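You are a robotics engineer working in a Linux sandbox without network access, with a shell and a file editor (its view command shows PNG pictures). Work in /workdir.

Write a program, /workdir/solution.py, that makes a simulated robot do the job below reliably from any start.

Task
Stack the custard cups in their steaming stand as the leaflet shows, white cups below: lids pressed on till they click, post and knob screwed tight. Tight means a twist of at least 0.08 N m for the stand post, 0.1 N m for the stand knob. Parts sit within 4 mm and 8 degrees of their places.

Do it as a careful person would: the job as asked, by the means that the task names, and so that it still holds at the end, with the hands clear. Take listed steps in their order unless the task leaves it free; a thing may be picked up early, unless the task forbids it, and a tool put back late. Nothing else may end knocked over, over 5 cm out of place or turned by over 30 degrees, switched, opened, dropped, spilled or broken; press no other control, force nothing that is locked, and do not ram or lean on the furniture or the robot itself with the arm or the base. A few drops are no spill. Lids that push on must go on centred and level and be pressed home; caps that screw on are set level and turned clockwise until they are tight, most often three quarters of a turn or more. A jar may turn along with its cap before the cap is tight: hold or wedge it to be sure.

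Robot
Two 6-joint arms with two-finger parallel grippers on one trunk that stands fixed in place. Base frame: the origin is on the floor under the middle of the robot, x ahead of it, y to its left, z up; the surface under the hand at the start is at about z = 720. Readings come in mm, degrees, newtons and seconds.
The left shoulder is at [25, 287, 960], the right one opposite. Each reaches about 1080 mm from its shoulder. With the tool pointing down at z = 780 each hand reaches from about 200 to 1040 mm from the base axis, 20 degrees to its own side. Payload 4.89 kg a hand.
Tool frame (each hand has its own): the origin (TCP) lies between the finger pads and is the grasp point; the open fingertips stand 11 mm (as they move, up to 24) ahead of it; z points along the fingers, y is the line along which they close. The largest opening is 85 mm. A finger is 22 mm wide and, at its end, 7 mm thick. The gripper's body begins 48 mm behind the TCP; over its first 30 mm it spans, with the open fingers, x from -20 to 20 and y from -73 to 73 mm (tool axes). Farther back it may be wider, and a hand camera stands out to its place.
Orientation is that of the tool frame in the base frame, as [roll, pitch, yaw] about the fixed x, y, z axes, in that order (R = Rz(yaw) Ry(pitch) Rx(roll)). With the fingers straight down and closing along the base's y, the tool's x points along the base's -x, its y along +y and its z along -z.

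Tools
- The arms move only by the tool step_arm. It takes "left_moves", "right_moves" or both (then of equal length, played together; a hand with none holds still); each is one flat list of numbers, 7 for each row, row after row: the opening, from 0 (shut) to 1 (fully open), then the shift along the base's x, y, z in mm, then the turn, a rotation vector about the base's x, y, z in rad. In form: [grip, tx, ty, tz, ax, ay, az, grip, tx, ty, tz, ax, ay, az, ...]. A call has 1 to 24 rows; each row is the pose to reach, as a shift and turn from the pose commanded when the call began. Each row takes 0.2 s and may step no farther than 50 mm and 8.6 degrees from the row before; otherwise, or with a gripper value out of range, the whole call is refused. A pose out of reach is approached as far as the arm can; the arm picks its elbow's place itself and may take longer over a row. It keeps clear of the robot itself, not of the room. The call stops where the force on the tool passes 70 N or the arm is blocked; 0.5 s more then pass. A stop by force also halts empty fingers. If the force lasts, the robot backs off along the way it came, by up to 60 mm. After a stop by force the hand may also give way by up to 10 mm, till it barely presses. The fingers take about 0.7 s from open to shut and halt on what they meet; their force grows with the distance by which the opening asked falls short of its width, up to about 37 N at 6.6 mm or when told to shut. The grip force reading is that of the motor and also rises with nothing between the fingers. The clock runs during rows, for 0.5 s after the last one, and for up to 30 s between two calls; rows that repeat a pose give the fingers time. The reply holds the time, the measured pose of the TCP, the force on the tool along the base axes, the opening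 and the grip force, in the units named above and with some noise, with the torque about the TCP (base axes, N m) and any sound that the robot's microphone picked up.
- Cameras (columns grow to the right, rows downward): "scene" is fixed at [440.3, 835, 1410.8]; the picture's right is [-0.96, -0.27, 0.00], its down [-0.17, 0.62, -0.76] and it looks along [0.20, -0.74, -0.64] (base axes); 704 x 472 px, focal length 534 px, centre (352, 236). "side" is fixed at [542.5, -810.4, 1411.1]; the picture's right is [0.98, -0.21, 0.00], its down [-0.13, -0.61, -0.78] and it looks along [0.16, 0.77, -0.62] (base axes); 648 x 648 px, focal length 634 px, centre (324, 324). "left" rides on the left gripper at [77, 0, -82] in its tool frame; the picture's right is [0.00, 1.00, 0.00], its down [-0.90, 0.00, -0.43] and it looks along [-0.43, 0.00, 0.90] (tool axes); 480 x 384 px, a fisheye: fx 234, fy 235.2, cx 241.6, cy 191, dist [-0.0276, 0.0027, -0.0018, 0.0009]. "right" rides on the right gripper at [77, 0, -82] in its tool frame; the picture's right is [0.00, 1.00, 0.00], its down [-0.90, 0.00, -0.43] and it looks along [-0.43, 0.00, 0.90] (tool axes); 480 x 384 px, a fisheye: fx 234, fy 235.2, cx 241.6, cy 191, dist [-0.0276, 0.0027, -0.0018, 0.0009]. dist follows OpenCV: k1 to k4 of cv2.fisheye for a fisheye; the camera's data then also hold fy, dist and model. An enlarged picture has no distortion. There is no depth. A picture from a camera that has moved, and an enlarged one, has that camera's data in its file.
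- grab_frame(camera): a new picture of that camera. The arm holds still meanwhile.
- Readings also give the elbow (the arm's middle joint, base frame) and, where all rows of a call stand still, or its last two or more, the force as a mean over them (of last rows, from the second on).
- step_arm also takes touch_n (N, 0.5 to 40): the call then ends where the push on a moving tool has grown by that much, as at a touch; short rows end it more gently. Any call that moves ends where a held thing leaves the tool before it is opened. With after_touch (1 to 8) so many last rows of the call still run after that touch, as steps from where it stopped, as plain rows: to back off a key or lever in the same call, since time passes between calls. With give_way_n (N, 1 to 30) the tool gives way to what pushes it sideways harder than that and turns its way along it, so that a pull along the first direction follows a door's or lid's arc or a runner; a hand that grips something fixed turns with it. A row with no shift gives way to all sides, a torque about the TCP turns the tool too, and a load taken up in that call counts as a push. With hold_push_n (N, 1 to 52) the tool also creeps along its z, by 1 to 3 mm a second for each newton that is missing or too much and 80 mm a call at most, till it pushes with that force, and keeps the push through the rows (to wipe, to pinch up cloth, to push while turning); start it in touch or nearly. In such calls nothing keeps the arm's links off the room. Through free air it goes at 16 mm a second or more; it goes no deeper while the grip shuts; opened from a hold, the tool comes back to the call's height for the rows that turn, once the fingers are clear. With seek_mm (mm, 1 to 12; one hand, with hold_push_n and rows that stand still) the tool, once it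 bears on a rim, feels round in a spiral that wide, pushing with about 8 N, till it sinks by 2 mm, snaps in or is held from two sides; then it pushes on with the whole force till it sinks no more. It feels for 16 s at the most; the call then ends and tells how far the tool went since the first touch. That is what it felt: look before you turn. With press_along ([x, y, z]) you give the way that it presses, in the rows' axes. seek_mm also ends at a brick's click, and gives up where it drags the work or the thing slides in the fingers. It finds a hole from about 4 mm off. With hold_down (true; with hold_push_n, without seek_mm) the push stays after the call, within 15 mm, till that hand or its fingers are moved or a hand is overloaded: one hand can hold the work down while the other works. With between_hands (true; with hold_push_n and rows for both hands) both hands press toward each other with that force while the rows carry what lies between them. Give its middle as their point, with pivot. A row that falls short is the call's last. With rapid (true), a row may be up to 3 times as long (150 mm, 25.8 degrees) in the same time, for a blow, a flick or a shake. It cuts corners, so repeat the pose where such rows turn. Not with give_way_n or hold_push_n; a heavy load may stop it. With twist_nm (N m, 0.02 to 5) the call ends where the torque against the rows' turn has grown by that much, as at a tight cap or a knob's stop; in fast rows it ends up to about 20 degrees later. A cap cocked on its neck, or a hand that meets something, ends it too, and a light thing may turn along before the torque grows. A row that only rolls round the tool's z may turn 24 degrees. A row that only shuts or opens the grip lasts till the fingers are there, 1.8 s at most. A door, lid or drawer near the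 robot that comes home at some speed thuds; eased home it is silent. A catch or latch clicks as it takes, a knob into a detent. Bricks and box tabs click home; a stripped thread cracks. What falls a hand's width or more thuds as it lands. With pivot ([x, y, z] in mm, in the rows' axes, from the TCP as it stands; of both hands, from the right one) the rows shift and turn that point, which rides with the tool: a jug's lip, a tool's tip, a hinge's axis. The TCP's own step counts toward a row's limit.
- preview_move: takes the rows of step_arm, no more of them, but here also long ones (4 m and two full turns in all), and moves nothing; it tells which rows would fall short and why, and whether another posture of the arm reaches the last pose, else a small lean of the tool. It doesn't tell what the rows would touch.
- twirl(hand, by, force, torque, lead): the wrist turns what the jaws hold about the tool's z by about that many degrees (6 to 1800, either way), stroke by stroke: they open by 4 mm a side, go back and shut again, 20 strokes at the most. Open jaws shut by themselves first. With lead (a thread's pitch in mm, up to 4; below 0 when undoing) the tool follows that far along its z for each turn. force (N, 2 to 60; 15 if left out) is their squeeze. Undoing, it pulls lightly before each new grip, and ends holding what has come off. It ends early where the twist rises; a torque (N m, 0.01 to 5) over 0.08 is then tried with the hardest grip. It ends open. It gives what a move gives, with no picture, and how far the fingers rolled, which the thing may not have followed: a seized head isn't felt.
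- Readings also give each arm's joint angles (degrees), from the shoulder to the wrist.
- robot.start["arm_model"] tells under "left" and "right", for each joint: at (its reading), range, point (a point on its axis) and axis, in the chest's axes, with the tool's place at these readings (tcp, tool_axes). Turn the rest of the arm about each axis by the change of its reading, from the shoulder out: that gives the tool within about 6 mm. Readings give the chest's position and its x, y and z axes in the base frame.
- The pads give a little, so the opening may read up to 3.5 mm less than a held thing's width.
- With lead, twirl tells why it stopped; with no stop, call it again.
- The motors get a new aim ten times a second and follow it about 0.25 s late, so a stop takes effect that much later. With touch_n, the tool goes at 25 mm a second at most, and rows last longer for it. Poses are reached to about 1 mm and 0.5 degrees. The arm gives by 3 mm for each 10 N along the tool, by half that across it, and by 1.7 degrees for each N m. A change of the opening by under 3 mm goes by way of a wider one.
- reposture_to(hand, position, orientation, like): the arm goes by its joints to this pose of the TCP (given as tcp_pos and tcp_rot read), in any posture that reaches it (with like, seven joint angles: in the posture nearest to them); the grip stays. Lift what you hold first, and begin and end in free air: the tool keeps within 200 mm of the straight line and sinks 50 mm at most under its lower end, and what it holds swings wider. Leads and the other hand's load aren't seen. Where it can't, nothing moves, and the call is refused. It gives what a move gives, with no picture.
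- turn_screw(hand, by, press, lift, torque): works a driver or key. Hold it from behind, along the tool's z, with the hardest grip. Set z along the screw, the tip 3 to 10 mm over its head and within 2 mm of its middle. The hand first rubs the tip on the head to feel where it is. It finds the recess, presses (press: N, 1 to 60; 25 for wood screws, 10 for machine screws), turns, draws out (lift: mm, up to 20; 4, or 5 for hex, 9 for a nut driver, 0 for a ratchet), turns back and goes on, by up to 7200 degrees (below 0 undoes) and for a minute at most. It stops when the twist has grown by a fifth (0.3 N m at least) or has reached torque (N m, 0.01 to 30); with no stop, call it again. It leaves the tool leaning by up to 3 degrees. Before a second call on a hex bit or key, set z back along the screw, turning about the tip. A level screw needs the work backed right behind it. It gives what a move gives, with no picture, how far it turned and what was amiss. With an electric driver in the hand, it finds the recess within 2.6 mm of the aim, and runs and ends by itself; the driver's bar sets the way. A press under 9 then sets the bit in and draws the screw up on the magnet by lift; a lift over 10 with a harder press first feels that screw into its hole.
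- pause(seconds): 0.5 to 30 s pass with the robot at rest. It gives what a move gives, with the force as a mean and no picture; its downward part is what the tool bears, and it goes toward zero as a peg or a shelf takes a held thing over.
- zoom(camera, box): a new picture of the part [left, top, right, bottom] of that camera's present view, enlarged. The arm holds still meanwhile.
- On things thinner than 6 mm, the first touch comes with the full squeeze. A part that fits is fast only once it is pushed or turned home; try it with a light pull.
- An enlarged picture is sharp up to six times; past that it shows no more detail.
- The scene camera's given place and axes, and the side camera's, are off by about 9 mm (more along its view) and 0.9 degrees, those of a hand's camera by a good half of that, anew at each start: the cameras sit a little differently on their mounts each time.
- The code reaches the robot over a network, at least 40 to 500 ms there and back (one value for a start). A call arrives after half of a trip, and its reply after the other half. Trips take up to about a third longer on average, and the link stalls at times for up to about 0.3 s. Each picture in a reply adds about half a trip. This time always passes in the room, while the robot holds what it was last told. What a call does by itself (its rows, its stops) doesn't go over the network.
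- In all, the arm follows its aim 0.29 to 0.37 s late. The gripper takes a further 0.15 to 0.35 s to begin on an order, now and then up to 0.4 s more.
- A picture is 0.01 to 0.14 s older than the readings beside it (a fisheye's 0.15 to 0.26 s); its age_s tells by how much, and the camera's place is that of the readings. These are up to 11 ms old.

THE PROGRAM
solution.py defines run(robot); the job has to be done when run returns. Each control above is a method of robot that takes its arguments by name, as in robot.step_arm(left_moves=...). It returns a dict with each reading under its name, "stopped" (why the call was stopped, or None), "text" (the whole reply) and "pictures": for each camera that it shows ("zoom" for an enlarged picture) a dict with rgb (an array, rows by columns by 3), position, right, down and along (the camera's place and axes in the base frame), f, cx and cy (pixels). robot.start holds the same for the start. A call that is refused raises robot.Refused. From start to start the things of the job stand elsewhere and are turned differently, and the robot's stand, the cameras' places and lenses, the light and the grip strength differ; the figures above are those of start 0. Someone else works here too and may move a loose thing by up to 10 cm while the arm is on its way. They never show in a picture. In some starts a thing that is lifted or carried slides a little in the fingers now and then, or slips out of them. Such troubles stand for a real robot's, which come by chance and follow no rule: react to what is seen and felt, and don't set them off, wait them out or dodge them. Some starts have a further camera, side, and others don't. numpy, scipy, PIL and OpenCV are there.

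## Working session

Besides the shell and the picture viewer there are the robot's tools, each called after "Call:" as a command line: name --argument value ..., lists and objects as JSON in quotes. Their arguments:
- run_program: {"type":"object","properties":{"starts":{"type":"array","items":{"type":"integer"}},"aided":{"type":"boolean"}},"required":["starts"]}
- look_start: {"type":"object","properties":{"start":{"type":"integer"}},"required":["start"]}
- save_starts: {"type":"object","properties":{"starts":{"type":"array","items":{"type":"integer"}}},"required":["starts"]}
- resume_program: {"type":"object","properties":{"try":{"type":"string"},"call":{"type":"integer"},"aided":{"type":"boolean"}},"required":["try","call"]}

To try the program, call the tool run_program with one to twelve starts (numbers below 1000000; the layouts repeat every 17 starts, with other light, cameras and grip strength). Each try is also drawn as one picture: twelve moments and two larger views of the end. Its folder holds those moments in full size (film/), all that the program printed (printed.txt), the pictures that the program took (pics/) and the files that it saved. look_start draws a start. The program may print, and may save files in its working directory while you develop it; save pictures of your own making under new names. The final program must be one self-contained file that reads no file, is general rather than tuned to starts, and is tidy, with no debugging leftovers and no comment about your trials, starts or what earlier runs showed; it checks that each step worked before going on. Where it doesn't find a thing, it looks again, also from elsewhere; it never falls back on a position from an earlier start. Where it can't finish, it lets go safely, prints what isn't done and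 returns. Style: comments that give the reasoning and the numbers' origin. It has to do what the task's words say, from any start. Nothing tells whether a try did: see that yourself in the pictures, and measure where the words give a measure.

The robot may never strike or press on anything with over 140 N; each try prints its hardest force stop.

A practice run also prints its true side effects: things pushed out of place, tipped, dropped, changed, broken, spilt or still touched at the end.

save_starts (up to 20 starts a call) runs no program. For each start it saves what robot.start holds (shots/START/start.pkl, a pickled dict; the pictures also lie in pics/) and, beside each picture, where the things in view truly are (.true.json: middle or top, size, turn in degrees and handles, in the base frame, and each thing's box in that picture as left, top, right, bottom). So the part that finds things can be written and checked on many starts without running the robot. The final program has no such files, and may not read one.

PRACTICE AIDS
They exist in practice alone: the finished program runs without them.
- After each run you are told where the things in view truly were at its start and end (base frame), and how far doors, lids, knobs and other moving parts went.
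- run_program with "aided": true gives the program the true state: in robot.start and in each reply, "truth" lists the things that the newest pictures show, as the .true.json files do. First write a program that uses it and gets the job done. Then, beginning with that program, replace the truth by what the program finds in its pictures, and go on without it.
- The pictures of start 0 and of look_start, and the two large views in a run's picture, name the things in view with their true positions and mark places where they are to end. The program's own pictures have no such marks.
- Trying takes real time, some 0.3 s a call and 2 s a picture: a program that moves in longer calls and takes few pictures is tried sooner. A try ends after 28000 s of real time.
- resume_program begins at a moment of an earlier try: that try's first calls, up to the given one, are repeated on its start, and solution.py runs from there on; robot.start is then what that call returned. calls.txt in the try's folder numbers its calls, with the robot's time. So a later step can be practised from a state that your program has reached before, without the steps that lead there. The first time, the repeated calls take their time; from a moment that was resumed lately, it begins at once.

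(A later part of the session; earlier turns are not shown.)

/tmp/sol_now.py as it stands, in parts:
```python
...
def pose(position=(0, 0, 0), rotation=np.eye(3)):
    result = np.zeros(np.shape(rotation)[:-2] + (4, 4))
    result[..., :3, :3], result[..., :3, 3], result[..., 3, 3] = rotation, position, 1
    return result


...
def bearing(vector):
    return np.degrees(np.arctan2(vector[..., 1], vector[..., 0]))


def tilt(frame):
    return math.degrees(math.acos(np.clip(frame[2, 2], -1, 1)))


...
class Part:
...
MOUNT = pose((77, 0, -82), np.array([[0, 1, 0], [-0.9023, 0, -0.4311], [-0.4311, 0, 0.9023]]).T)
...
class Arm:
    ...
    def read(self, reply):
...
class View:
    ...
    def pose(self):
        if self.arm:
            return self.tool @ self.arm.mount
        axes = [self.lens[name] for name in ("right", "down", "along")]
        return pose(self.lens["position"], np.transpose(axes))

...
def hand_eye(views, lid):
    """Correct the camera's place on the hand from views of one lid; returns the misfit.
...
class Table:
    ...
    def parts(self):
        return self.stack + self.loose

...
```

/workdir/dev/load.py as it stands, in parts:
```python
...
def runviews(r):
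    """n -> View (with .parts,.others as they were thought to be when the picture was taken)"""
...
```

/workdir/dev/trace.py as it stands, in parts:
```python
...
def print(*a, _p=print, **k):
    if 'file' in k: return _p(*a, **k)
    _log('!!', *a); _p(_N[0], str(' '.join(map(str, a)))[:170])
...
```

```bash
cd /workdir; cat src/f_plan.py
```

```text
# ------------------------------------------------------------------ planning

SPINS = np.arange(0, 360, 10)
SLACK = 16      # how much wider than a part the fingers open
ROOM = 3        # least gap between the hand and a part it is not to touch
WRIST = 60      # radius of the wrist's joints


def holds(part, grasp, spins=SPINS):
    """Tool poses in the part's frame that hold it by this grasp, one for each spin."""
    depth = tip_depth(grasp.width)
    tool = pointing(Z * grasp.height, lean=grasp.lean) @ pose(Z * (grasp.bite - depth))
    corners = np.array([(-11, 0, depth), (11, 0, depth)])
    # A leaning pad's corner must come no lower on the part than the tip of an upright one,
    tool = shifted(tool, Z * max(0, grasp.height - grasp.bite - apply(tool, corners)[:, 2].min()))
    # nor down to the ground if the part lies on its side.
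    tools = part.pose @ pose(rotation=turn(Z, spins)) @ tool
    lift = (part.bottom + 1.5 - apply(tools, corners)[..., 2].min(-1)).clip(0)
    return inverse(part.pose) @ shifted(tools, lift[..., None] * Z)


@dataclass
class Plan:
    cost: float
    arm: Arm
    part: Part
    grasp: Grasp
    spin: float

    @property
    def tool(self):
        return self.part.pose @ holds(self.part, self.grasp, self.spin)


class Table:
    """What stands on the table, and where a hand has room among it."""

    def __init__(self, arms):
        self.arms = arms
        self.loose = []     # parts still to be stacked
        self.stack = []     # the foot and what sits on it, in order
        self.level = []     # spots known to lie on the board
        self.behind = None  # where the foot was laid out, in front of the leaflet
        self.mishaps = []   # poses at which something went wrong

    @property
    def parts(self):
        return self.stack + self.loose

    def nearest_arm(self, part):
        return min(self.arms, key=lambda arm: math.dist(arm.base, part.middle))

    def gaps(self, points, without=None):
        """For each set of points, the least distance to a part, the leaflet or the robot."""
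        gaps = np.maximum(points[..., 0] - 165, points[..., 2] - 800)   # the robot's own stand
        if self.behind is not None:
            gaps = np.minimum(gaps, leaflet_gap(points, self.behind))
        low, high = points.reshape(-1, 3).min(0) - 80, points.reshape(-1, 3).max(0) + 80
        for part in self.parts:
            for x, y, radius, top in part.columns() if part is not without else ():
                if top > low[2] and math.dist(np.clip((x, y), low[:2], high[:2]), (x, y)) < radius:
                    level = np.hypot(points[..., 0] - x, points[..., 1] - y) - radius
                    gaps = np.minimum(gaps, np.maximum(level, points[..., 2] - top))
        return gaps.min(-1)

    def ground(self, points, part):
        """Height of the ground under points near a part, which may lie off the board."""
        if part is None or part.bottom > BOARD - 3 or not self.level:
            return BOARD
        spot = part.middle[:2]
        toward = unit(np.clip(spot, np.min(self.level, 0), np.max(self.level, 0)) - spot)
        return np.where((points[..., :2] - spot) @ toward > part.shape.radius - 3, BOARD, TABLE)

    def room(self, arm, poses, opening, part=None):
        """The gap that the hand and wrist have at each pose while they work on `part`."""
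        points, wrist = apply(poses, hand_points(opening)), arm.posture(poses)[2]
        ground = self.ground(points, part)
        if part is not None:    # a part that lies lower than expected shows that the ground does
            ground = np.minimum(ground, np.maximum(part.bottom, ground - 1.5))
        gaps = np.minimum(self.gaps(points, part), self.gaps(wrist) - WRIST)
        clear = (points[..., 2] > ground).all(-1) & (wrist[..., 2] > BOARD + WRIST + 20).all(-1)
        return np.where(clear, gaps, -1)

    def costs(self, arm, poses, part, grasp, rise):
        """How awkward it is to hold the part at each pose, and to go up from it by `rise`.

        One point is a millimetre less room than 12, a centimetre less spare reach than 4,
        60 degrees of roll or 12 of lean.
        """
        spare, roll, _ = arm.posture(poses)
        lean = np.degrees(np.arccos(np.clip(-poses[:, 2, 2], -1, 1)))
        usable = (lean < 100) & arm.reaches(poses) & arm.reaches(shifted(poses, Z * rise))
        result = np.full(len(poses), np.inf)
        if usable.any():
            gaps = self.room(arm, poses[usable], grasp.width + SLACK, part)
            result[usable] = np.where(gaps > ROOM, 12 - gaps.clip(max=12), np.inf)
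        for mishap in self.mishaps:     # try a grasp that differs by 25 degrees or more
            near = np.linalg.norm(poses[:, :3, 3] - mishap[:3, 3], axis=1) < 40
            result += 6 * (near & (abs(poses[:, :3, 1] @ mishap[:3, 1]) > 0.9))
        return result + (40 - spare.clip(max=40)) / 10 + abs(roll) / 60 + (lean / 12) ** 1.1

    def plan(self, part, goal, rise, choice=None):
        """The best arm and grasp to take a part straight to its goal, or None."""
        plans = []
        for arm, grasp in product(self.arms, choice or part.shape.grasps):
            tools = holds(part, grasp)
            taking = self.costs(arm, part.pose @ tools, part, grasp, part.shape.height + 15)
            if taking.min() < np.inf:
                # Round parts may land turned any way, a tier by thirds of a turn.
                ways = len(SPINS) // 3 if part.kind == "tier" else 1
                setting = self.costs(arm, goal @ tools, part, grasp, rise).reshape(-1, ways).min(0)
                total = taking + np.resize(setting, len(SPINS))
                plans.append(Plan(total.min(), arm, part, grasp, SPINS[total.argmin()]))
        return min((plan for plan in plans if plan.cost < np.inf),
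                   key=lambda plan: plan.cost, default=None)

    def free_spots(self, part):
        """Clear places on the board, those about equally near both arms first."""
        board = cv2.convexHull(np.float32(self.level))
        spots = np.array([(x, y, BOARD) for x, y in CELLS[::15, ::15].reshape(-1, 2)
                          if cv2.pointPolygonTest(board, (x, y), True) > 30])
        size = np.linalg.norm((part.hull - part.middle)[:, :2], axis=1).max()
        spots = spots[self.gaps(spots[:, None], part) > size + 20]
        return sorted(spots, key=lambda spot: max(math.dist(spot, arm.base) for arm in self.arms))

    def relay(self, part, goal, rise):
        """A free place from which the part can be taken on, with the plan to bring it there.

        A fallen part is stood up.  One that is upside down or faces the wrong way for
        that is first laid so that it can be.
        """
        first, spots = part.pose, self.free_spots(part)[:40:3]
        stops = [pose(spot) for spot in spots]
        if tilt(first) > 45:
            stops += [resting(part.kind, spot, lying).pose
                      for spot in spots for lying in turn(circle(1, 8), np.array(90))]
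        for stop in stops:
            plan = self.plan(part, stop, 40)
            part.pose = stop
            onward = plan and (self.plan(part, goal, rise) if tilt(stop) < 45 else
                               self.plan(part, pose((*part.middle[:2], BOARD)), 40))
            part.pose = first
            if onward:
                return stop, plan
        raise Setback(f"no arm can bring the {part.name} to its place")

    def landing(self, arm, goal, rise):
        """The spin about the goal's axis with which the hand best sets its load there."""
        spins = SPINS[::len(SPINS) // 3] if arm.load.kind == "tier" else SPINS
        spins = pose(rotation=turn(Z, spins))
        costs = self.costs(arm, goal @ spins @ inverse(arm.hold), arm.load, arm.grasp, rise)
        if costs.min() == np.inf:
            raise Setback(f"the {arm.load.name} cannot be put down as it is held")
        return spins[costs.argmin()]

    def lookout(self, arm, hover, parts):
        """A pose at or near `hover` from which the load hides little of these parts."""
        view, load, options = View(arm.lens, arm), Part(arm.load.kind, hover), []
        for offset in np.vstack([np.zeros(3), *(circle(r, 8) + Z * 30 for r in (70, 140, 200))]):
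            view.tool = shifted(hover, offset)
            load.pose = view.tool @ arm.hold
            gap = self.gaps(apply(view.tool, arm.cloud()), arm.load)
            if not options or arm.reaches(view.tool) and gap > 15:
                seen = len(shown_outline(parts, view, [load, *self.stack])[0])
                options.append((seen / (1 + np.linalg.norm(offset) / 120), view.tool))
        return max(options, key=lambda option: option[0])[1]

    def vantage(self, arm, part, size):
        """A pose from which the camera sees this far round the part, beside the open fingers."""
        aimed = pointing(part.middle, bearing(part.middle - arm.base), 10)
        spots = np.array([arm.drawn_in(aimed @ pose((-40, 0, -1.5 * size - more)))
                          for more in range(0, 200, 30)])
        return spots[np.argmax(self.room(arm, spots, WIDEST) > 20)]

    def route(self, arm, goal):
        """Rows of poses to the goal that keep hand and load clear of everything.

        A load goes at 150 mm/s, so that it doesn't swing, and stays low, so that it would
        not fall far; but 60 mm over the board it passes even a cup that was moved unseen.
        """
        stride, margin, pick = (30, 14, min) if arm.load else (42, 18, max)
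        cloud, way = arm.cloud(), np.array([arm.aim, *arm.rows(arm.aim, goal, stride)])

        def gaps(poses):
            wrist = self.gaps(arm.posture(poses)[2]) - WRIST
            return np.minimum(self.gaps(apply(poses, cloud), arm.load), wrist)

        heights = np.full(len(way), pick(way[[0, -1], 2, 3]))
        heights[[0, -1]] = way[[0, -1], 2, 3]
        steps = np.arange(len(way))
        climbs = abs(steps - steps[:, None]) * math.sqrt(LONGEST_ROW ** 2 - stride ** 2)
        for _ in range(40):
            ramps = (heights - climbs).max(1)
            # Once up, it stays up until the last thing in the way is passed.
            ramps = np.minimum(np.maximum.accumulate(ramps),
                               np.maximum.accumulate(ramps[::-1])[::-1])
            over = np.array([arm.drawn_in(shifted(row, Z * (height - row[2, 3])))
                             for row, height in zip(way, ramps)])
            low = (gaps(over) < margin) | (apply(over, cloud)[..., 2].min(1) < BOARD + 60)
            if not low.any():
                rows = np.array([arm.aim, *arm.rows(arm.aim, over[0], stride), *over[1:],
                                 *arm.rows(over[-1], goal, stride)])
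                clear = gaps(rows)      # the ends may lie closer to things than the rest
                if clear.min() > min(clear[0], clear[-1], 2 * ROOM) - 2:
                    return rows[1:]
                break
            # The arm cuts corners, so the rows next to a low one are raised with it.
            heights = np.maximum(heights, maximum_filter1d(low * (over[:, 2, 3] + 10), 3))
        raise Setback(f"the {arm.side} hand has no clear way")
```

```bash
cd /workdir; sed -n 1,300p src/g_job.py
```

```text
# ------------------------------------------------------------------- the job

ORDER = ["pierced foot", "post", "tier", *["white cup"] * 3, *["yellow lid"] * 3,
         "tier", *["brown cup"] * 3, *["teal lid"] * 3, "cover", "knob"]
# Twist asked for: the task's 0.08 and 0.1, and more than the sensor's noise on top.
TORQUES = {"post": 0.14, "knob": 0.17}
THREADS = {"post": 3, "knob": 6}    # how far they stand over their places before screwing
PITCH = 1.0     # of the M6 threads
TOUCH = 4       # a touch that stands clear of the force sensor's noise
PATIENCE = 5    # attempts at one step before the job is given up


def in_place(part, goal, proud, view):
    """Whether a part sits at its goal or this much higher, as far as one picture tells.

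    A picture tells distance least well, so a part that seems too low is drawn up along
    the line of sight.
    """
    sight, above = part.middle - view.eye, part.pose[2, 3] - goal[2, 3]
    if -7 < above < 0:
        part.pose = shifted(part.pose, sight * -above / sight[2])
    return (part.quality > 0.8 * MATCH and tilt(part.pose) < 7 and -7 < above < 3.5 + proud
            and math.dist(part.middle[:2], goal[:2, 3]) < 5)


class Job:
    def __init__(self, robot):
        self.robot = robot
        self.arms = [Arm(robot, side) for side in ("left", "right")]
        self.table = Table(self.arms)
        self.stack = self.table.stack
        self.views = []         # the wide pictures of the table as it was laid out
        self.ready = False      # whether the parts are found and the cameras calibrated
        self.busy = None        # the arm that is over the table; the other is at home
        self.doubted = None     # the part to look for after a setback
        self.fast = set()       # parts that are pressed home or screwed tight

    # ---- moving about

    def park(self, arm):
        arm.go(*self.table.route(arm, pointing(arm.home)), rest=0)

    def travel(self, arm, goal, opening=None, **options):
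        if self.busy not in (arm, None):
            self.park(self.busy)
        self.busy = arm
        if opening is not None:
            arm.grip = opening
        arm.go(*self.table.route(arm, goal), **options)

    def rise(self, arm, height, **options):
        arm.go(arm.drawn_in(shifted(arm.aim, Z * height)), **options)

    # ---- finding things

    def overview(self, arm, spot):
        self.travel(arm, spot, opening=WIDEST)
        return arm.picture((110, 30, 374, 270))     # all that shows above the fingers

    def survey(self):
        """Find the parts from 340 mm above the table, looking again from elsewhere if need be."""
        # The fixed camera is too coarse for the small parts, but shows where to look.
        glimpsed = find_parts([View(self.robot.start["pictures"]["scene"])], [], ("tier", "foot"))
        centre = np.mean([part.middle for part in glimpsed], axis=0) if glimpsed else (800, 0)
        found, self.views = [], []
        for back, offsets in ((140, (-390, -130, 130, 390)), (260, (460, 200, -40, -300, -540)),
                              (30, (-460, -200, 60, 320))):
            for offset in offsets:
                arm = max(self.arms, key=lambda arm: arm.base[1] * offset)
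                spot = pointing((centre[0] - back, centre[1] + offset, TABLE + 340), lean=10)
                self.views.append(self.overview(arm, arm.drawn_in(spot)))
            found += find_parts(self.views[-len(offsets):], found, KIT)
            centre = next((part.middle for part in found if part.kind == "foot"), centre)
            if len(found) == len(ORDER):
                break
        self.stack[:] = [part for part in found if part.kind == "foot"]
        self.table.loose = [part for part in found if part.kind != "foot"]
        if not self.stack:
            raise Setback("the stand's foot was not found")
        if self.table.behind is None:
            self.table.behind = self.stack[0].middle

    def calibrate(self, arm):
        """Look at one lid from six sides and distances to learn where the camera sits."""
        def lookouts(lid):
            facing = bearing(lid.middle - arm.base)
            for distance, yaw, lean, aside in ((200, 0, 0, 110), (110, 0, 25, 0), (110, 65, -15, 0),
                                               (70, 65, 0, 0), (70, -65, 0, 0), (130, -65, 0, -80)):
                spot = pointing(lid.middle, facing + yaw, lean) @ pose((0, aside, -distance))
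                if arm.reaches(spot) and self.table.room(arm, spot[None], WIDEST)[0] > 12:
                    yield spot

        lids = [part for part in self.table.loose if part.kind == "lid"]
        if not lids:
            raise Setback("no lid was found")
        # An untried lid with the most views; of those, a level one in the middle of the range.
        lid = min(lids, key=lambda lid: (
            sum(apart(lid.pose, mishap) < 20 for mishap in self.table.mishaps),
            -len(list(lookouts(lid))),
            abs(math.dist(lid.middle, arm.base) - 650) + 10 * tilt(lid.pose)))
        views = []
        for spot in lookouts(lid):
            self.travel(arm, spot, opening=WIDEST, rest=2)
            views.append(arm.look([lid], 18))
        if len(views) < 4 or hand_eye(views, lid) > 0.8:
            arm.mount = MOUNT
            self.table.mishaps.append(lid.pose)
            raise Setback(f"the {lid.name} did not stay where it was seen")
        arm.calibrated = True

    def chart(self):
        """With both cameras calibrated, place the parts anew and note where the board is."""
        parts = [part for part in self.table.parts if part.kind != "knob"]
        for part in parts:
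            views = [view for view in self.views if view.frames(part)]
            locate(part, views, 9, parts)
            ground_part(part, views, parts)
        foot = self.stack[0]
        foot.pose = pose((*foot.pose[:2, 3], BOARD))
        self.table.level = [part.middle[:2] for part in parts if part.pose[2, 3] > BOARD - 3]

    def top_tier(self):
        """The uppermost tier with the cups and lids on it; together they can turn on the post."""
        tiers = [index for index, part in enumerate(self.stack) if part.kind == "tier"]
        return self.stack[tiers[-1]:tiers[-1] + 7] if tiers else []

    def sight_stand(self, arm, support):
        """Measure where the stand is, and in it the part that takes the next one."""
        views, others, tier = [arm.look(self.stack, 10)], self.table.parts, self.top_tier()
        match = fit(self.stack, views, (8, 8, 0, 0, 0, 4 * bool(tier)), self.stack[0].pose, others)
        if tier:    # it has a little play on the post, as a cup has in its ring
            match = max(match, fit(tier, views, (1, 1, 0, 0, 0, 8), tier[0].pose, others))
        if match < MATCH:
            self.doubted = self.stack[0]
            raise Setback("the stand is not where it was")
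        if support.kind == "cup":
            fit([support], views, (2, 2, 0, 0, 0, 0), None, others, FINE)

    def find_stand(self):
        """Find the stand again after someone has moved it, by up to 10 cm."""
        foot, arm = self.stack[0], self.table.nearest_arm(self.stack[0])
        self.travel(arm, self.table.vantage(arm, foot, 200), opening=WIDEST)
        view, shifts = arm.look(self.stack, 115), grid(115)
        shift = shifts[matches(view, self.stack, shifts).argmax()]
        for part in self.stack:
            part.pose = shifted(part.pose, shift)
        tier = self.top_tier()
        if tier:
            turns = foot.pose @ pose(rotation=turn(Z, SPINS)) @ inverse(foot.pose)
            best = max(turns, key=lambda turned: matches(
                view, [Part(part.kind, turned @ part.pose) for part in tier], grid(4)).max())
            for part in tier:
                part.pose = best @ part.pose
        self.sight_stand(arm, foot)

    def leads(self, part):
        """Places in which a lost part may be, as parts put there; the likeliest first."""
        yield part
        if part.name == ORDER[len(self.stack)] and overlap(part, self.stack[0]):
            yield Part(part.kind, self.next_place()[1])
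        earlier = sorted(self.views[:4], key=lambda view: view.arm is not self.busy)
        views = [self.overview(view.arm, view.tool) for view in earlier]
        for spot in changed_spots(views, earlier, self.table.parts, part.middle)[:4]:
            yield Part(part.kind, pose((*spot, BOARD)))
        for offset in circle(50, 3):
            yield Part(part.kind, shifted((self.top_tier() or self.stack)[0].pose, offset))
        alike = (Part(part.kind, pose((*spot, BOARD))) for spot in likely_spots(views, part.kind))
        yield from islice((lead for lead in alike if vacant(lead, self.table.parts)), 3)

    def hunt(self, part):
        """Find a part that was moved, has fallen or was overlooked, by close looks."""
        best, shown_in, reach = Part(part.kind, part.pose), None, 60
        size = reach + max(part.shape.radius, part.shape.height / 2)
        for lead in self.leads(part):
            arm = self.table.nearest_arm(lead)
            self.travel(arm, self.table.vantage(arm, lead, size), opening=WIDEST)
            below = resting(part.kind, lead.middle, np.eye(3))
            views = [arm.look([lead, below], size - part.shape.radius)]
            seen = seek(lead, views, reach, self.table.parts)
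            # A cup that has fallen over doesn't show its custard.
            if seen.quality > best.quality and (tilt(seen.pose) > 45
                                                or finish_of(seen, views) == part.finish):
                best, shown_in = seen, views[0]
            if best.quality > SURE:
                break
        if best.quality < MATCH:
            raise Setback(f"the {part.name} was not found")
        best.finish, goal = part.finish, self.next_place()[1]
        if (best.name == ORDER[len(self.stack)]
                and in_place(best, goal, THREADS.get(best.kind, 0), shown_in)):
            self.settle(best, goal)
            self.stack.append(best)
        else:
            self.table.loose.append(best)

    # ---- taking and setting down

    def close_in(self, plan):
        """Bring the open fingers round the part, looking twice on the way.

        Returns False if it lies so differently that the grasp has to be chosen anew.
        """
        arm, part, planned = plan.arm, plan.part, plan.tool
        others, self.doubted = [other for other in self.table.parts if other is not part], part

        def suits(seen):
            """Place the part as it was seen; tells whether the planned grasp is still good."""
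            if seen.quality < MATCH:
                raise Setback(f"the {part.name} is not where it was seen")
            part.pose = seen.pose
            ground_part(part, views, others)
            plan.spin = bearing(-planned[:3, 1] @ part.pose[:3, :3]) + 90
            cost = self.table.costs(arm, plan.tool[None], part, plan.grasp, 30)[0]
            return (cost < np.inf and plan.tool[:3, 2] @ planned[:3, 2] > 0.96
                    and math.dist(plan.tool[:3, 3], planned[:3, 3]) < 10)

        # Come straight down, as far as that is possible between the fingers.
        up = unit(Z - planned[:3, 1] * planned[2, 1])
        clear = part.hull[:, 2].max() - planned[2, 3] + 36
        self.travel(arm, arm.drawn_in(shifted(planned, up * (clear + 50))),
                    opening=plan.grasp.width + SLACK)
        views = [arm.look([part], 18)]
        if not suits(seek(part, views, 20, others)):
            return False
        arm.go(shifted(plan.tool, up * clear))
        views.append(arm.look([part], 8))
        near = Part(part.kind, part.pose)
        locate(near, views[1:], 3, others)
        # Both pictures tell the distance better than the nearer one, as long as they agree.
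        both = seek(part, views, 4, others)
        if not suits(both if both.quality > 0.8 * near.quality > 0.8 * MATCH else near):
            return False
        if arm.move(shifted(plan.tool, up * (clear - 10)), plan.tool, touch_n=TOUCH):
            raise Setback(f"the fingers met something on their way round the {part.name}")
        return True

    def grip(self, plan):
        """Shut the fingers on the part, and check by their opening that they have it."""
        arm, part, grasp = plan.arm, plan.part, plan.grasp
        arm.go(opening=grasp.width - 8, rest=3)
        if not -4 < arm.opening - grasp.width < 2:
            raise Setback(f"the fingers did not close on the {part.name}")
        hold = inverse(arm.pose) @ part.pose
        hold[1, 3] -= (hold @ (0, 0, grasp.height, 1))[1]   # they have centred it
        arm.load, arm.grasp, arm.hold, arm.source = part, grasp, hold, arm.pose

    def sight_load(self, arm):
        """Measure how the part sits in the fingers, where it may have slid or swung."""
        part, views = arm.load, [arm.look([arm.load], 10)]
        if part.kind in TWISTS:     # the fingers may have rolled it onto one of its flats
            seen = Part(part.kind, part.pose)
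            locate(seen, views, 3, scales=FINE)
            twist = bearing(seen.pose[:3, 0] @ part.pose[:3, :3])
            part.pose = part.pose @ pose(rotation=turn(Z, twist))
        axis, across = part.pose[:3, 2], arm.pose[:3, 1]
        frame = pose(part.pose[:3, 3] + axis * arm.grasp.height,
                     np.c_[np.cross(across, axis), unit(across - axis * (across @ axis)), axis])
        if fit([part], views, (5, 0.7, 5, 1.5, 10, 3 * (part.kind in TWISTS)), frame) < MATCH:
            raise Setback(f"the {part.name} is not in the fingers as it was")
        arm.hold = inverse(arm.pose) @ part.pose

    def over(self, arm, goal, height):
        """The tool pose that has the load this high above the goal."""
        return shifted(goal, Z * height) @ inverse(arm.hold)

    def lower(self, arm, goal):
        """Lower the load until it bears on something; returns how far above the goal it is then."""
        for _ in range(5):      # rubbing along the post may count as a touch too
            before = arm.load.pose[2, 3] - goal[2, 3]
            stopped = arm.move(self.over(arm, goal, -4), touch_n=TOUCH)
            if stopped and "as was asked" not in stopped:
                raise Setback(f"the {arm.side} arm was stopped: {stopped}")
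            above = arm.load.pose[2, 3] - goal[2, 3]
            if above < 2 or before - above < 1.5:
                break
        return above

    def press(self, arm, force, **options):
        arm.move(rest=5, hold_push_n=force, press_along=[0, 0, -1], **options)

    def release(self, arm, rise):
        arm.load = None
        arm.go(opening=arm.grasp.width + SLACK, rest=2)
        self.rise(arm, rise)

    def set_down(self, arm):
        """Lower the load and let it go; the touch tells when, however it sits in the fingers."""
        arm.move(shifted(arm.aim, Z * (TABLE - 10 - arm.load.bottom)), touch_n=TOUCH)
        self.release(arm, 50)

    def take(self, candidates, goal, rise):
        """Pick up the handiest of the candidates for this goal, by way of free spots if need be."""
        for _ in range(10):
            plans = [self.table.plan(part, goal, rise) for part in candidates]
            stop, plan = None, min(filter(None, plans), key=lambda plan: plan.cost, default=None)
            if plan is None:
                self.doubted = candidates[0]
                stop, plan = self.table.relay(candidates[0], goal, rise)
```

```bash
cd /workdir; sed -n 300,560p src/g_job.py; cat dev/trace.py dev/probe.py dev/load.py
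```

```text
                stop, plan = self.table.relay(candidates[0], goal, rise)
            if self.close_in(plan):
                arm = plan.arm
                self.grip(plan)
                arm.go(shifted(arm.aim, Z * 30), stride=15)
                if stop is None:
                    return arm
                spin = self.table.landing(arm, stop, 40)
                self.travel(arm, self.over(arm, stop @ spin, 40))
                self.set_down(arm)
        raise Setback(f"the {candidates[0].name} could not be picked up")

    # ---- the steps of the leaflet

    def next_place(self):
        """The part that carries the next one, the place for that, and from how high it is guided.

        The heights are those at which the parts sit when they are home.
        """
        kind = ORDER[len(self.stack)].split()[-1]
        foot, post, tier = self.stack[0], self.stack[:2][-1], self.top_tier()
        if kind == "post":
            return foot, foot.pose @ pose(Z * 16.1), 12
        if kind == "cup":
            return tier[0], tier[0].pose @ pose(SEATS[3 - len(tier)] + Z * PLATE), 9
        if kind == "lid":
            return tier[-3], tier[-3].pose @ pose(Z * 34), 8
        if kind == "knob":
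            return post, post.pose @ pose(Z * 130), 13
        if tier:    # a tier or the cover rests on the tube of the tier below
            height, facing = tier[0].pose[2, 3] + tier[0].shape.height, bearing(tier[0].pose[:3, 0])
        else:       # one ring faces the robot; that keeps the others from being behind the post
            aside = bearing(foot.middle - self.table.nearest_arm(foot).base)
            height, facing = post.pose[2, 3], 180 + aside / 3
        goal = pose((*post.pose[:2, 3], height), turn(Z, facing))
        return post, goal, post.pose[2, 3] + post.shape.height - height

    def draw_foot_near(self):
        """Slide the foot toward the nearer arm if that can hardly reach over it upright."""
        foot, arm = self.stack[0], self.table.nearest_arm(self.stack[0])

        def spare(shift):       # with the fingers round the knob
            return arm.posture(pointing((*(foot.middle + shift)[:2], BOARD + 185)))[0]

        # At most 40 mm, so that it stays within the 5 cm that the task allows.
        shifts = np.vstack([circle(radius, 24) for radius in range(5, 41, 5)])
        rim = foot.pose[:3, 3] + circle(foot.shape.radius, 60)
        shifts = shifts[self.table.gaps(rim + shifts[:, None], foot) > 4]
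        if spare(0) > 25 or not len(shifts):
            return
        shift = max(shifts, key=lambda shift: min(spare(shift), 35) - np.linalg.norm(shift) / 20)
        for _ in range(3):
            plan = self.table.plan(foot, shifted(foot.pose, shift), 30)
            if plan and self.close_in(plan):
                self.grip(plan)
                plan.arm.go(shifted(plan.arm.aim, shift), stride=6)
                self.release(plan.arm, 60)
                foot.pose = pose((*foot.pose[:2, 3], BOARD))
                return

    def seat(self, arm, goal, guided):
        """Lower the load onto its place and press it home; tells whether it went."""
        part, arm.clicked = arm.load, False
        arm.go(self.over(arm, goal, guided + 5))
        above = self.lower(arm, goal)
        if part.kind == "lid":
            self.press(arm, 12)     # much more would slide the fingers down its smooth side
            if arm.clicked:
                self.fast.add(part)
            return arm.clicked or part.pose[2, 3] - goal[2, 3] < 3
        if part.kind in THREADS:    # it sinks to where the threads meet
            engaged = goal[2, 3] + THREADS[part.kind] + 3
            self.press(arm, 8)
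            if part.pose[2, 3] > engaged:
                self.press(arm, 8, seek_mm=3)
            return part.pose[2, 3] < engaged
        if above > 3 and part.kind != "cup":    # it has caught on the post's end
            self.press(arm, 8, seek_mm=3)
            goal = pose((*part.pose[:2, 3], goal[2, 3]), goal[:3, :3])
            above = self.lower(arm, goal)
        if above < 3 and part.kind == "tier":   # it may have turned in the fingers on the way
            self.sight_load(arm)
            if abs(bearing(part.pose[:3, 0] @ goal[:3, :3])) > 2.5:
                arm.go(self.over(arm, goal, 2))
                above = self.lower(arm, goal)
        return above < 3

    def settle(self, part, goal):
        """Take a part that was seen in its place as level there; a cup has play in its ring."""
        spot = (part.pose if part.kind == "cup" else goal)[:2, 3]
        twist = bearing(part.pose[:3, 0]) if part.kind in TWISTS else 0
        part.pose = pose((*spot, goal[2, 3]), turn(Z, twist))

    def check(self, arm, part, goal, proud):
        """See that the part, now let go, sits in its place or at most `proud` above it."""
        seen = Part(part.kind, shifted(goal, Z * proud))
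        view = arm.look([seen], 10)
        locate(seen, [view], 5, set(self.stack) - {part})
        if not in_place(seen, goal, proud, view):
            raise Setback(f"the {part.name} does not sit in its place")
        part.pose = seen.pose
        self.settle(part, goal)

    def stack_next(self):
        name, foot = ORDER[len(self.stack)], self.stack[0]
        candidates = [part for part in self.table.loose if part.name == name]
        if not candidates:
            finish, _, kind = name.rpartition(" ")
            return self.hunt(Part(kind, foot.pose, finish))
        support, goal, guided = self.next_place()
        rise = guided + 25
        # One that has fallen onto the stand is in the way of the others.
        arm = self.take([part for part in candidates if overlap(part, foot)] or candidates,
                        goal, rise)
        part = arm.load
        for _ in range(3):
            spin = self.table.landing(arm, goal, rise)
            hover = arm.drawn_in(self.over(arm, goal @ spin, guided + 35))
            self.travel(arm, self.table.lookout(arm, hover, self.stack))
            self.sight_stand(arm, support)
            if not np.allclose(arm.pose, hover, atol=5):
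                self.travel(arm, hover)
            self.sight_load(arm)
            goal = self.next_place()[1]
            if self.seat(arm, goal @ spin, guided):
                break
            arm.go(shifted(arm.aim, Z * (goal[2, 3] + rise - part.pose[2, 3])), stride=15)
        else:
            raise Setback(f"the {name} would not go into its place")
        self.release(arm, guided + 55)
        self.check(arm, part, goal, THREADS.get(part.kind, 0))
        self.table.loose.remove(part)
        self.stack.append(part)

    def press_lid(self, lid):
        """Press with the shut fingers on a lid that was not heard to click."""
        plan = self.table.plan(lid, lid.pose, 30, grasps(0, lid.shape.height, 0, (0, 10, 20)))
        if plan is None:
            raise Setback(f"no arm can press on the {lid.name}")
        arm, self.doubted = plan.arm, lid
        self.travel(arm, arm.drawn_in(shifted(plan.tool, Z * 30)), opening=0)
        if not arm.move(shifted(plan.tool, Z * 12), shifted(plan.tool, Z * -4), touch_n=TOUCH):
            raise Setback(f"the {lid.name} is not on its cup")
        arm.clicked = False
        for force in (25, 40):      # silence after both means that it had clicked already
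            if not arm.clicked:
                self.press(arm, force)
        self.rise(arm, 60, opening=WIDEST * 0.8)
        self.check(arm, lid, lid.pose, 0)
        self.fast.add(lid)

    def screw(self, part):
        """Turn the post or the knob clockwise until the wrist feels it tight."""
        arm, grasp, self.doubted = self.table.nearest_arm(part), part.shape.grasps[0], part
        tools = holds(part, grasp)
        hold = shifted(tools[abs(arm.posture(part.pose @ tools)[1]).argmin()],
                       Z * THREADS[part.kind] / 2)
        self.travel(arm, arm.drawn_in(shifted(part.pose @ hold, Z * 75)),
                    opening=grasp.width + SLACK)
        self.sight_stand(arm, part)
        tool = part.pose @ hold
        arm.go(shifted(tool, Z * (part.shape.height - grasp.height + grasp.bite + 8)))
        if arm.move(tool, touch_n=TOUCH):
            raise Setback(f"the fingers met something on their way round the {part.name}")
        for _ in range(5):      # one call makes two or three turns
            stopped = arm.read(self.robot.twirl(hand=arm.side, by=1800, force=20,
                                                torque=TORQUES[part.kind], lead=PITCH))
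            if stopped:
                break
        arm.go(opening=grasp.width + SLACK)
        self.rise(arm, 70)
        if "twist" not in str(stopped):
            raise Setback(f"the {part.name} did not come tight")
        self.check(arm, part, part.pose, 0)
        self.fast.add(part)

    # ---- the whole

    def free_hand(self):
        """After a setback: put back what the hand holds, and get it out from among the parts."""
        arm = self.busy
        if arm is None:
            return
        self.table.mishaps.append(arm.pose)
        if arm.load and arm.load.kind != "foot":
            with suppress(Setback):     # with no way back, it goes down where it is
                self.rise(arm, 30, stride=15)
                self.travel(arm, arm.drawn_in(shifted(arm.source, Z * 60)))
        if arm.load:
            self.set_down(arm)
        else:
            arm.go(opening=arm.opening + 10, rest=2)
            self.rise(arm, 50)

    def recover(self):
        """Find out how things stand after a setback."""
        self.free_hand()
        part, self.doubted = self.doubted, None
        if not self.ready or part is None:
            return
        if part.kind == "foot":
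            return self.find_stand()
        (self.stack if part in self.stack else self.table.loose).remove(part)
        self.hunt(part)

    def prepare(self):
        for arm in self.arms:
            self.park(arm)
        self.survey()
        for arm in sorted(self.arms, key=lambda arm: arm is not self.busy):
            if not arm.calibrated:
                self.calibrate(arm)
        self.chart()
        self.draw_foot_near()
        self.ready = True

    def undone(self):
        """The steps that remain, in their order."""
        verbs = {"post": "screw tight", "knob": "screw tight", "lid": "press home"}
        return ([f"{verbs[part.kind]} the {part.name}" for part in self.stack
                 if part.kind in verbs and part not in self.fast]
                + [f"stack the {name}" for name in ORDER[max(len(self.stack), 1):]])

    def proceed(self):
        if not self.ready:
            self.prepare()
        while self.undone():
            top, self.doubted = self.stack[-1], None
            if top.kind in THREADS and top not in self.fast:
                self.screw(top)
            elif top.kind == "lid" and top not in self.fast:
                self.press_lid(top)
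            else:
                self.stack_next()

    def work(self):
        troubles, setbacks = (Setback, self.robot.Refused), []
        while self.undone() and setbacks.count(len(self.stack)) < PATIENCE:
            try:
                if setbacks:
                    self.recover()
                self.proceed()
            except troubles as setback:
                setbacks.append(len(self.stack))
                print(f"Setback with {len(self.stack)} parts stacked: {setback}")
        if self.undone():
            print("Not done:", ", ".join(self.undone()))
            with suppress(*troubles):
                self.free_hand()
        if self.busy:
            with suppress(*troubles):
                self.park(self.busy)


def run(robot):
    Job(robot).work()


# ================= development tracing (not part of the final program)
import pickle, time, traceback, os
cv2.setNumThreads(1)
np.set_printoptions(precision=1, suppress=True, linewidth=200)
_T = open('trace.txt', 'w'); _N = [0, 0.0]; _JOB = [None]
def _log(*a): print(f'{_N[0]:4d} {_N[1]:6.1f}', *a, file=_T, flush=True)
class _Spy:
    def __init__(s, robot): s._r = robot; s.start = robot.start; s.Refused = robot.Refused
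    def __getattr__(s, name):
        f = getattr(s._r, name)
        def call(**k):
            r = f(**k); _N[0] += 1; _N[1] = r.get('clock', _N[1])
            if name == 'zoom': return r
            side = 'left' if 'left_moves' in k else 'right' if 'right_moves' in k else k.get('hand', 'left')
            rows = k.get(side + '_moves'); opt = {a: b for a, b in k.items() if 'moves' not in a and a != 'press_along'}
            extra = {a: b for a, b in r.items() if not a.startswith('stopped') and a not in ('text', 'pictures', 'clock', 'stopped', 'truth', 'chest position', 'chest axes') and not a.startswith(('left_', 'right_', 'left j', 'right j'))}
            _log('   ', name, side[0], f'{len(rows)//7}r g{rows[-7]*85:.0f}' if rows else '', opt or '', np.array(r[side + '_tcp_pos']), 'F', np.array(r.get(side + '_mean force', r[side + '_ft_force'])), 'T', r[side + '_wrist_torque'], 'o', r[side + '_opening'], r[side + '_gripper_force'], (r['stopped'] or '').replace('the force on the tool changed by as much as was asked', 'TOUCH').split('; the commanded')[0], extra or '')
            if 'click' in r['text'] or 'sound' in r['text']: _log('     TEXT', ' | '.join(l for l in r['text'].split('\n') if not l.startswith(('left', 'right', 'chest', 'clock')))[:500])
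            return r
        return call
def _short(x):
    if isinstance(x, Part): return f'{x.name}@{x.pose[:3,3]}t{tilt(x.pose):.1f}y{bearing(x.pose[:3,0]):.1f}q{x.quality:.2f}'
    if isinstance(x, Arm): return x.side
    if isinstance(x, Plan): return f'plan({x.arm.side},{_short(x.part)},{x.grasp.lean},{x.spin:.0f},{x.cost:.1f})'
    if isinstance(x, np.ndarray): return str(x[:3, 3]) if x.shape == (4, 4) else str(x)
    if isinstance(x, (list, tuple)): return '[' + ','.join(map(_short, x)) + ']'
    if isinstance(x, float): return f'{x:.2f}'
    return str(x)
def _wrap(name):
    f = getattr(Job, name)
    def g(self, *a, **k):
        _log('>', name, *map(_short, a)); r = f(self, *a, **k)
        if name in ('survey', 'chart'): _log('<', name, _short(self.table.parts))
        elif name == 'calibrate': _log('<', name, (a[0].mount - MOUNT)[:3, 3])
        elif r is not None: _log('<', name, _short(r))
        if name in ('stack_next', 'screw', 'prepare', 'press_lid'): _save(self)
        return r
    setattr(Job, name, g)
def _save(job):
    pickle.dump(dict(stack=[(p.kind, p.pose, p.finish) for p in job.stack], loose=[(p.kind, p.pose, p.finish) for p in job.table.loose], level=job.table.level, behind=job.table.behind,
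                     mounts=[a.mount for a in job.arms], busy=job.busy and job.busy.side, fast=[job.stack.index(p) for p in job.fast if p in job.stack], extra=getattr(job, '_extra', None)), open(f'state_{_N[0]:04d}.pkl', 'wb'))
for _n in [n for n, f in vars(Job).items() if callable(f) and n not in ('__init__', 'travel', 'next_place', 'work', 'sweep', 'press', 'release', 'park', 'proceed', 'rise', 'over', 'top_tier', 'undone', 'leads', 'overview', 'settle')]: _wrap(_n)
_fit0 = fit; _Q = [0]
def _draw(v, parts, others):
    im = v.lens['rgb'][:, :, ::-1].copy()
    for u in v.pixels(shown_outline(parts, v, others)[0]): cv2.circle(im, (int(u[0] * 16), int(u[1] * 16)), 14, (255, 0, 255), -1, cv2.LINE_AA, 4)
    cv2.imwrite(f'v{v.n:04d}.jpg', im)
def fit(parts, views, spread, frame=None, others=(), scales=THOROUGH):
    before = parts[0].pose; q = _fit0(parts, views, spread, frame, others, scales)
    v = views[-1] if views else None
    if v is not None and getattr(v, 'n', None) and not _Q[0] and (scales != FINE or max(spread) < 4):
        _log('      fit', len(parts), len(views), _short(parts[0]), 'd', parts[0].pose[:3, 3] - before[:3, 3]); _draw(v, parts, others)
    return q
_seek0 = seek
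def seek(part, views, reach, others):
    _Q[0] = 1; r = _seek0(part, views, reach, others); _Q[0] = 0
    _log('      seek', len(views), reach, _short(r), 'd', r.middle - part.middle); _draw(views[-1], [r], [o for o in others if o is not part])
    return r
_look0 = Arm.look
def _look(self, parts, margin):
    v = _look0(self, parts, margin); v.n = _N[0]
    pickle.dump(dict(side=self.side, lens={k: x for k, x in v.lens.items() if k != 'rgb'}, tool=v.tool, opening=v.opening, mount=self.mount, parts=[(p.kind, p.pose) for p in parts],
                     others=[(p.kind, p.pose) for p in _JOB[0].table.parts if p not in parts]), open(f'v{v.n:04d}.pkl', 'wb'))
    return v
Arm.look = _look
_init0 = Job.__init__
def _init(self, robot): _JOB[0] = self; _init0(self, robot)
Job.__init__ = _init
_run0 = run
def print(*a, _p=print, **k):
    if 'file' in k: return _p(*a, **k)
    _log('!!', *a); _p(_N[0], str(' '.join(map(str, a)))[:170])
def run(robot):
    try: _run0(_Spy(robot))
    except BaseException as e:
        _log(traceback.format_exc()); print('FAILED', _N, repr(e)[:200])
    print('stacked', len(_JOB[0].stack), 'cpu', round(time.process_time()))


# ---- dev probe: drop parts on purpose, photograph the leaflet
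_travel0 = Job.travel; _DONE = set()
def _travel(self, arm, goal, opening=None, **options):
    key = arm.load and arm.load.name
    n = int(abs(self.robot.start['left_tcp_pos'][0] * 10)) % 3
    if key in ('post', 'tier', 'yellow lid', 'teal lid', 'cover', 'knob', 'brown cup') and key not in _DONE:
        _DONE.add(key); rows = self.table.route(arm, goal)
        share = (0.0, 0.3, 0.6, 0.85)[(n + len(_DONE)) % 4]
        if key == 'brown cup': share = min(share, 0.3)
        arm.go(*rows[:1 + int(share * len(rows))]); _log('INJECT', key, share, _short(arm.load))
        for g in (arm.grasp.width + 14, arm.grip):
            r = self.robot.step_arm(**{arm.side + '_moves': [g / 85, 0, 0, 0, 0, 0, 0] * 4})
        r['stopped'] = 'left the tool'; arm.read(r)
    return _travel0(self, arm, goal, opening, **options)
Job.travel = _travel
_chart0 = Job.chart
def _chart(self):
    _chart0(self); foot = self.stack[0]; arm = self.table.nearest_arm(foot)
    self.travel(arm, arm.drawn_in(pointing(foot.middle + (-120, 0, 260), 0, 70)), opening=WIDEST)
    for i, box in enumerate(((0, 0, 480, 300), (60, 40, 260, 240), (220, 40, 420, 240))):
        cv2.imwrite(f'leaf{i}.jpg', arm.picture(box).lens['rgb'][:, :, ::-1])
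Job.chart = _chart
import sys,os,glob,pickle,json,time,types
os.environ["OPENBLAS_NUM_THREADS"]="1"
import numpy as np, cv2; cv2.setNumThreads(1)
np.set_printoptions(precision=2,suppress=True,linewidth=200)
src=''.join(open(f).read() for f in sorted(glob.glob('/workdir/src/[a-z]_*.py')))
open('/tmp/sol_now.py','w').write(src)
exec(compile(src,'/tmp/sol_now.py','exec'),globals())
class FakeArm:
    def __init__(s,side): s.side=side; s.mount=MOUNT
def loadrun(r):
    L=pickle.load(open(f'/workdir/runs/{r}/log.pkl','rb')); arms={s:FakeArm(s) for s in ('left','right')}; out=[]
    for l in L:
        a=arms[l['side']]; a.pose=l['tool']; a.opening=l['opening']; v=View(l['pic'],a); v.tag=l['tag']; out.append(v)
    return arms,out
def truth(n):
    T={}
    n=n%17; best=None
    for f in glob.glob(f'/workdir/shots/{n}/pics/*.true.json'):
        for t in json.load(open(f))['things']: T[(t['name'],tuple(t['centre']))]=t
    return list(T.values())
def draw(view,parts,others=(),k=2,col=(255,0,255)):
    im=cv2.resize(view.lens['rgb'][:,:,::-1],None,fx=k,fy=k,interpolation=cv2.INTER_CUBIC)
    for p in parts:
        P,_=shown_outline([p],view,others)
        for u in view.pixels(P): cv2.circle(im,(int((u[0]*k+(k-1)/2)*16),int((u[1]*k+(k-1)/2)*16)),16,col,-1,cv2.LINE_AA,4)
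    return im
RUNS=['006_start6','007_start2']+[f'008_start{n}' for n in (4,7,9,12,13,17,20,27,31,33)]
def runviews(r):
    """n -> View (with .parts,.others as they were thought to be when the picture was taken)"""
    d=f'/workdir/runs/{r}'; calls=[l.split() for l in open(d+'/calls.txt') if l[0].isdigit()]
    z=[int(c[0]) for c in calls if c[-1]=='zoom']; pics=sorted(glob.glob(d+'/pics/*_zoom.png'),key=lambda f:int(f.split('/')[-1].split('_')[0])); out={}
    for n,f in zip(z,pics):
        if not os.path.exists(f'{d}/v{n:04d}.pkl'): continue
        s=pickle.load(open(f'{d}/v{n:04d}.pkl','rb')); a=FakeArm(s.get('side','?')); a.pose=s['tool']; a.opening=s['opening']; a.mount=s['mount']
        class Lazy(dict):
            def __missing__(self,k):
                if k=='rgb': self[k]=cv2.imread(self['file'])[:,:,::-1].copy(); return self[k]
                raise KeyError(k)
        v=View(Lazy(s['lens'],file=f),a); v.n=n; v.run=r
        v.parts=[Part(p[0],p[1]) for p in s['parts']]; v.others=[Part(p[0],p[1]) for p in s['others']]; v.calibrated=not np.allclose(a.mount,MOUNT)
        out[n]=v
    return out
def zooms(r):
    d=f'/workdir/runs/{r}'; calls=[l.split() for l in open(d+'/calls.txt') if l[0].isdigit()]
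    z=[int(c[0]) for c in calls if c[-1]=='zoom']; pics=sorted(glob.glob(d+'/pics/*_zoom.png'),key=lambda f:int(f.split('/')[-1].split('_')[0])); return dict(zip(z,pics))
def surveys(r):
    """list of (views, result line) for each survey in a traced run; cameras uncalibrated (nominal mount)"""
    Zs=zooms(r); out=[]; side={}; pos={}; start=None; arms={s:FakeArm(s) for s in 'lr'}
    for l in open(f'/workdir/runs/{r}/trace.txt'):
        w=l.split()
        if len(w)<4 or not w[0].isdigit(): continue
        if w[2]=='step_arm': side[int(w[0])+1]=w[3]; pos[int(w[0])+1]=[float(x) for x in l.split('[')[1].split(']')[0].split()]
        if w[2:4]==['>','survey']: start=int(w[0])
        if w[2:4]==['<','survey']:
            vs=[]
            for n in Zs:
                if start<n<=int(w[0]):
                    j=json.load(open(Zs[n][:-4]+'.json')); j['rgb']=cv2.imread(Zs[n])[:,:,::-1].copy()
                    a=arms[side[n]]; a.pose=pointing(pos[n],lean=10); a.opening=85; v=View(j,a); v.n=n; vs.append(v)
            out.append((vs,l))
    return out
def sets():
    for r,vs,F in pickle.load(open('/workdir/dev/sets.pkl','rb')):
        arms={s:FakeArm(s) for s in 'lr'}; V=[]
        for lens,side,tool,op in vs:
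            a=arms[side]; a.pose=tool; a.opening=op; V.append(View(lens,a))
        yield r,V,F
```

```bash
cd /workdir; cat > dev/t_cal.py <<'EOF'
exec(open('/workdir/dev/load.py').read())
def calsets(pattern):
    for d in sorted(glob.glob('/workdir/runs/'+pattern)):
        r=os.path.basename(d)
        if not os.path.exists(d+'/trace.txt'): continue
        V=runviews(r); start=None; res=[]
        for l in open(d+'/trace.txt'):
            w=l.split()
            if len(w)<4 or not w[0].isdigit(): continue
            if w[2:4]==['>','calibrate']: start=int(w[0])
            elif start is not None and (w[2:4]==['<','calibrate'] or w[2]=='!!'):
                vs=[V[n] for n in sorted(V) if start<n<=int(w[0])]
                if len(vs)>=4:
                    arm=vs[0].arm
                    for v in vs: v.arm=arm
                    yield r,vs,l.strip()
                start=None
if __name__=='__main__':
    for r,vs,l in calsets(sys.argv[1]):
        lid=Part('lid',vs[0].parts[0].pose); t0=tilt(lid.pose); vs[0].arm.mount=MOUNT
        t=time.time(); m=hand_eye(vs,lid)
        print(r,len(vs),vs[0].n,f'tilt {t0:.1f}->{tilt(lid.pose):.1f} az {bearing(lid.pose[:3,2]):.0f} z {lid.pose[2,3]:.1f} misfit {m:.2f} q {lid.quality:.2f}',(vs[0].arm.mount-MOUNT)[:3,3],f'{time.time()-t:.1f}s','|',l[-45:],flush=True)
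EOF
python dev/t_cal.py '01[456]*'
```

```text
015_start34 6 13 tilt 3.6->0.9 az -123 z 728.1 misfit 0.25 q 0.41 [-3.5   6.22  3.05] 1.3s | 24   65.0 < calibrate [-3.5  6.2  3.1]
015_start34 6 29 tilt 0.6->0.5 az -36 z 728.6 misfit 0.10 q 0.38 [ 4.23 -0.88 -3.6 ] 1.2s | 40   97.3 < calibrate [ 4.2 -0.9 -3.6]
015_start37 6 13 tilt 1.6->0.6 az -75 z 728.7 misfit 0.08 q 0.40 [ 0.65 -3.46 -6.9 ] 1.0s | 24   63.8 < calibrate [ 0.7 -3.5 -6.9]
015_start37 6 28 tilt 5.9->4.3 az -41 z 729.1 misfit 0.52 q 0.33 [  5.16  -2.43 -10.13] 0.9s | 39   95.2 < calibrate [  5.2  -2.4 -10.1]
015_start38 6 13 tilt 2.2->0.5 az 6 z 728.5 misfit 0.12 q 0.42 [ 0.99 -1.22 -6.48] 0.9s | 24   68.0 < calibrate [ 1.  -1.2 -6.5]
015_start38 6 28 tilt 0.8->1.7 az -65 z 728.6 misfit 0.31 q 0.39 [ 2.86  2.76 -6.96] 1.2s | 39  101.8 < calibrate [ 2.9  2.8 -7. ]
015_start40 6 14 tilt 2.0->0.7 az -134 z 728.3 misfit 0.15 q 0.41 [-3.11 -0.49  5.44] 1.1s | 25   71.8 < calibrate [-3.1 -0.5  5.4]
015_start40 6 30 tilt 2.1->13.8 az -176 z 727.0 misfit 0.38 q 0.37 [ 3.79 -1.63 -7.09] 1.3s | 41  108.9 < calibrate [ 3.8 -1.6 -7.1]
015_start44 6 13 tilt 3.8->0.2 az -8 z 728.5 misfit 0.17 q 0.40 [ 7.15 -1.91 -9.79] 1.2s | 24   70.2 < calibrate [ 7.2 -1.9 -9.8]
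015_start44 6 29 tilt 1.8->0.2 az 4 z 728.6 misfit 0.12 q 0.43 [-4.58 -4.02  0.62] 1.3s | 40  109.0 < calibrate [-4.6 -4.   0.6]
015_start48 6 13 tilt 0.4->13.8 az -176 z 727.0 misfit 0.18 q 0.42 [ 3.51 -5.51 -3.05] 1.1s | 24   65.7 < calibrate [ 3.5 -5.5 -3.1]
015_start48 6 29 tilt 3.1->0.9 az 6 z 728.2 misfit 0.14 q 0.39 [-1.96 -6.08 11.08] 1.3s | 40   99.2 < calibrate [-2.  -6.1 11.1]
015_start53 6 13 tilt 3.2->0.6 az -84 z 728.7 misfit 0.12 q 0.41 [-3.88  0.04 -6.16] 0.9s | 24   67.1 < calibrate [-3.9  0.  -6.2]
015_start53 6 28 tilt 0.8->0.4 az -69 z 728.0 misfit 0.13 q 0.41 [ 3.04 -2.55  6.86] 1.1s | 39   99.4 < calibrate [ 3.  -2.5  6.9]
016_start1 6 13 tilt 1.5->0.9 az -92 z 728.4 misfit 0.23 q 0.38 [ 2.73  5.41 -2.21] 0.9s | 24   68.4 < calibrate [ 2.7  5.4 -2.2]
016_start1 6 29 tilt 1.0->0.7 az -24 z 728.8 misfit 0.20 q 0.41 [0.08 1.36 6.8 ] 0.9s | 40  103.0 < calibrate [0.1 1.4 6.8]
016_start12 6 13 tilt 0.6->6.2 az -145 z 735.1 misfit inf q 0.26 [-4.01 -0.44  2.89] 0.7s | the yellow lid did not stay where it was seen
016_start12 6 40 tilt 0.2->0.4 az -33 z 728.8 misfit 0.16 q 0.40 [-4.93  0.27 11.75] 1.1s | 51  145.8 < calibrate [-4.9  0.3 11.7]
016_start12 6 56 tilt 6.1->1.3 az -158 z 734.0 misfit 1.05 q 0.26 [-4.87 -0.18 -1.61] 1.1s | : the teal lid did not stay where it was seen
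016_start12 6 84 tilt 0.3->0.5 az 11 z 728.5 misfit 0.26 q 0.39 [-7.3   0.43  4.35] 1.1s | 95  259.9 < calibrate [-7.3  0.4  4.3]
016_start17 6 13 tilt 3.8->0.6 az -44 z 728.5 misfit 0.13 q 0.42 [-1.72  0.59 -1.31] 0.9s | 24   68.6 < calibrate [-1.7  0.6 -1.3]
016_start17 6 28 tilt 1.2->0.5 az -56 z 728.2 misfit 0.14 q 0.41 [0.19 0.4  6.13] 1.1s | 39  102.9 < calibrate [0.2 0.4 6.1]
016_start5 6 13 tilt 0.8->0.4 az -95 z 728.6 misfit 0.18 q 0.40 [10.61 -0.71 -8.23] 1.0s | 24   67.0 < calibrate [10.6 -0.7 -8.2]
016_start5 6 28 tilt 0.5->0.6 az -27 z 728.2 misfit 0.22 q 0.43 [1.98 6.62 9.91] 1.0s | 39   98.4 < calibrate [2.  6.6 9.9]
```

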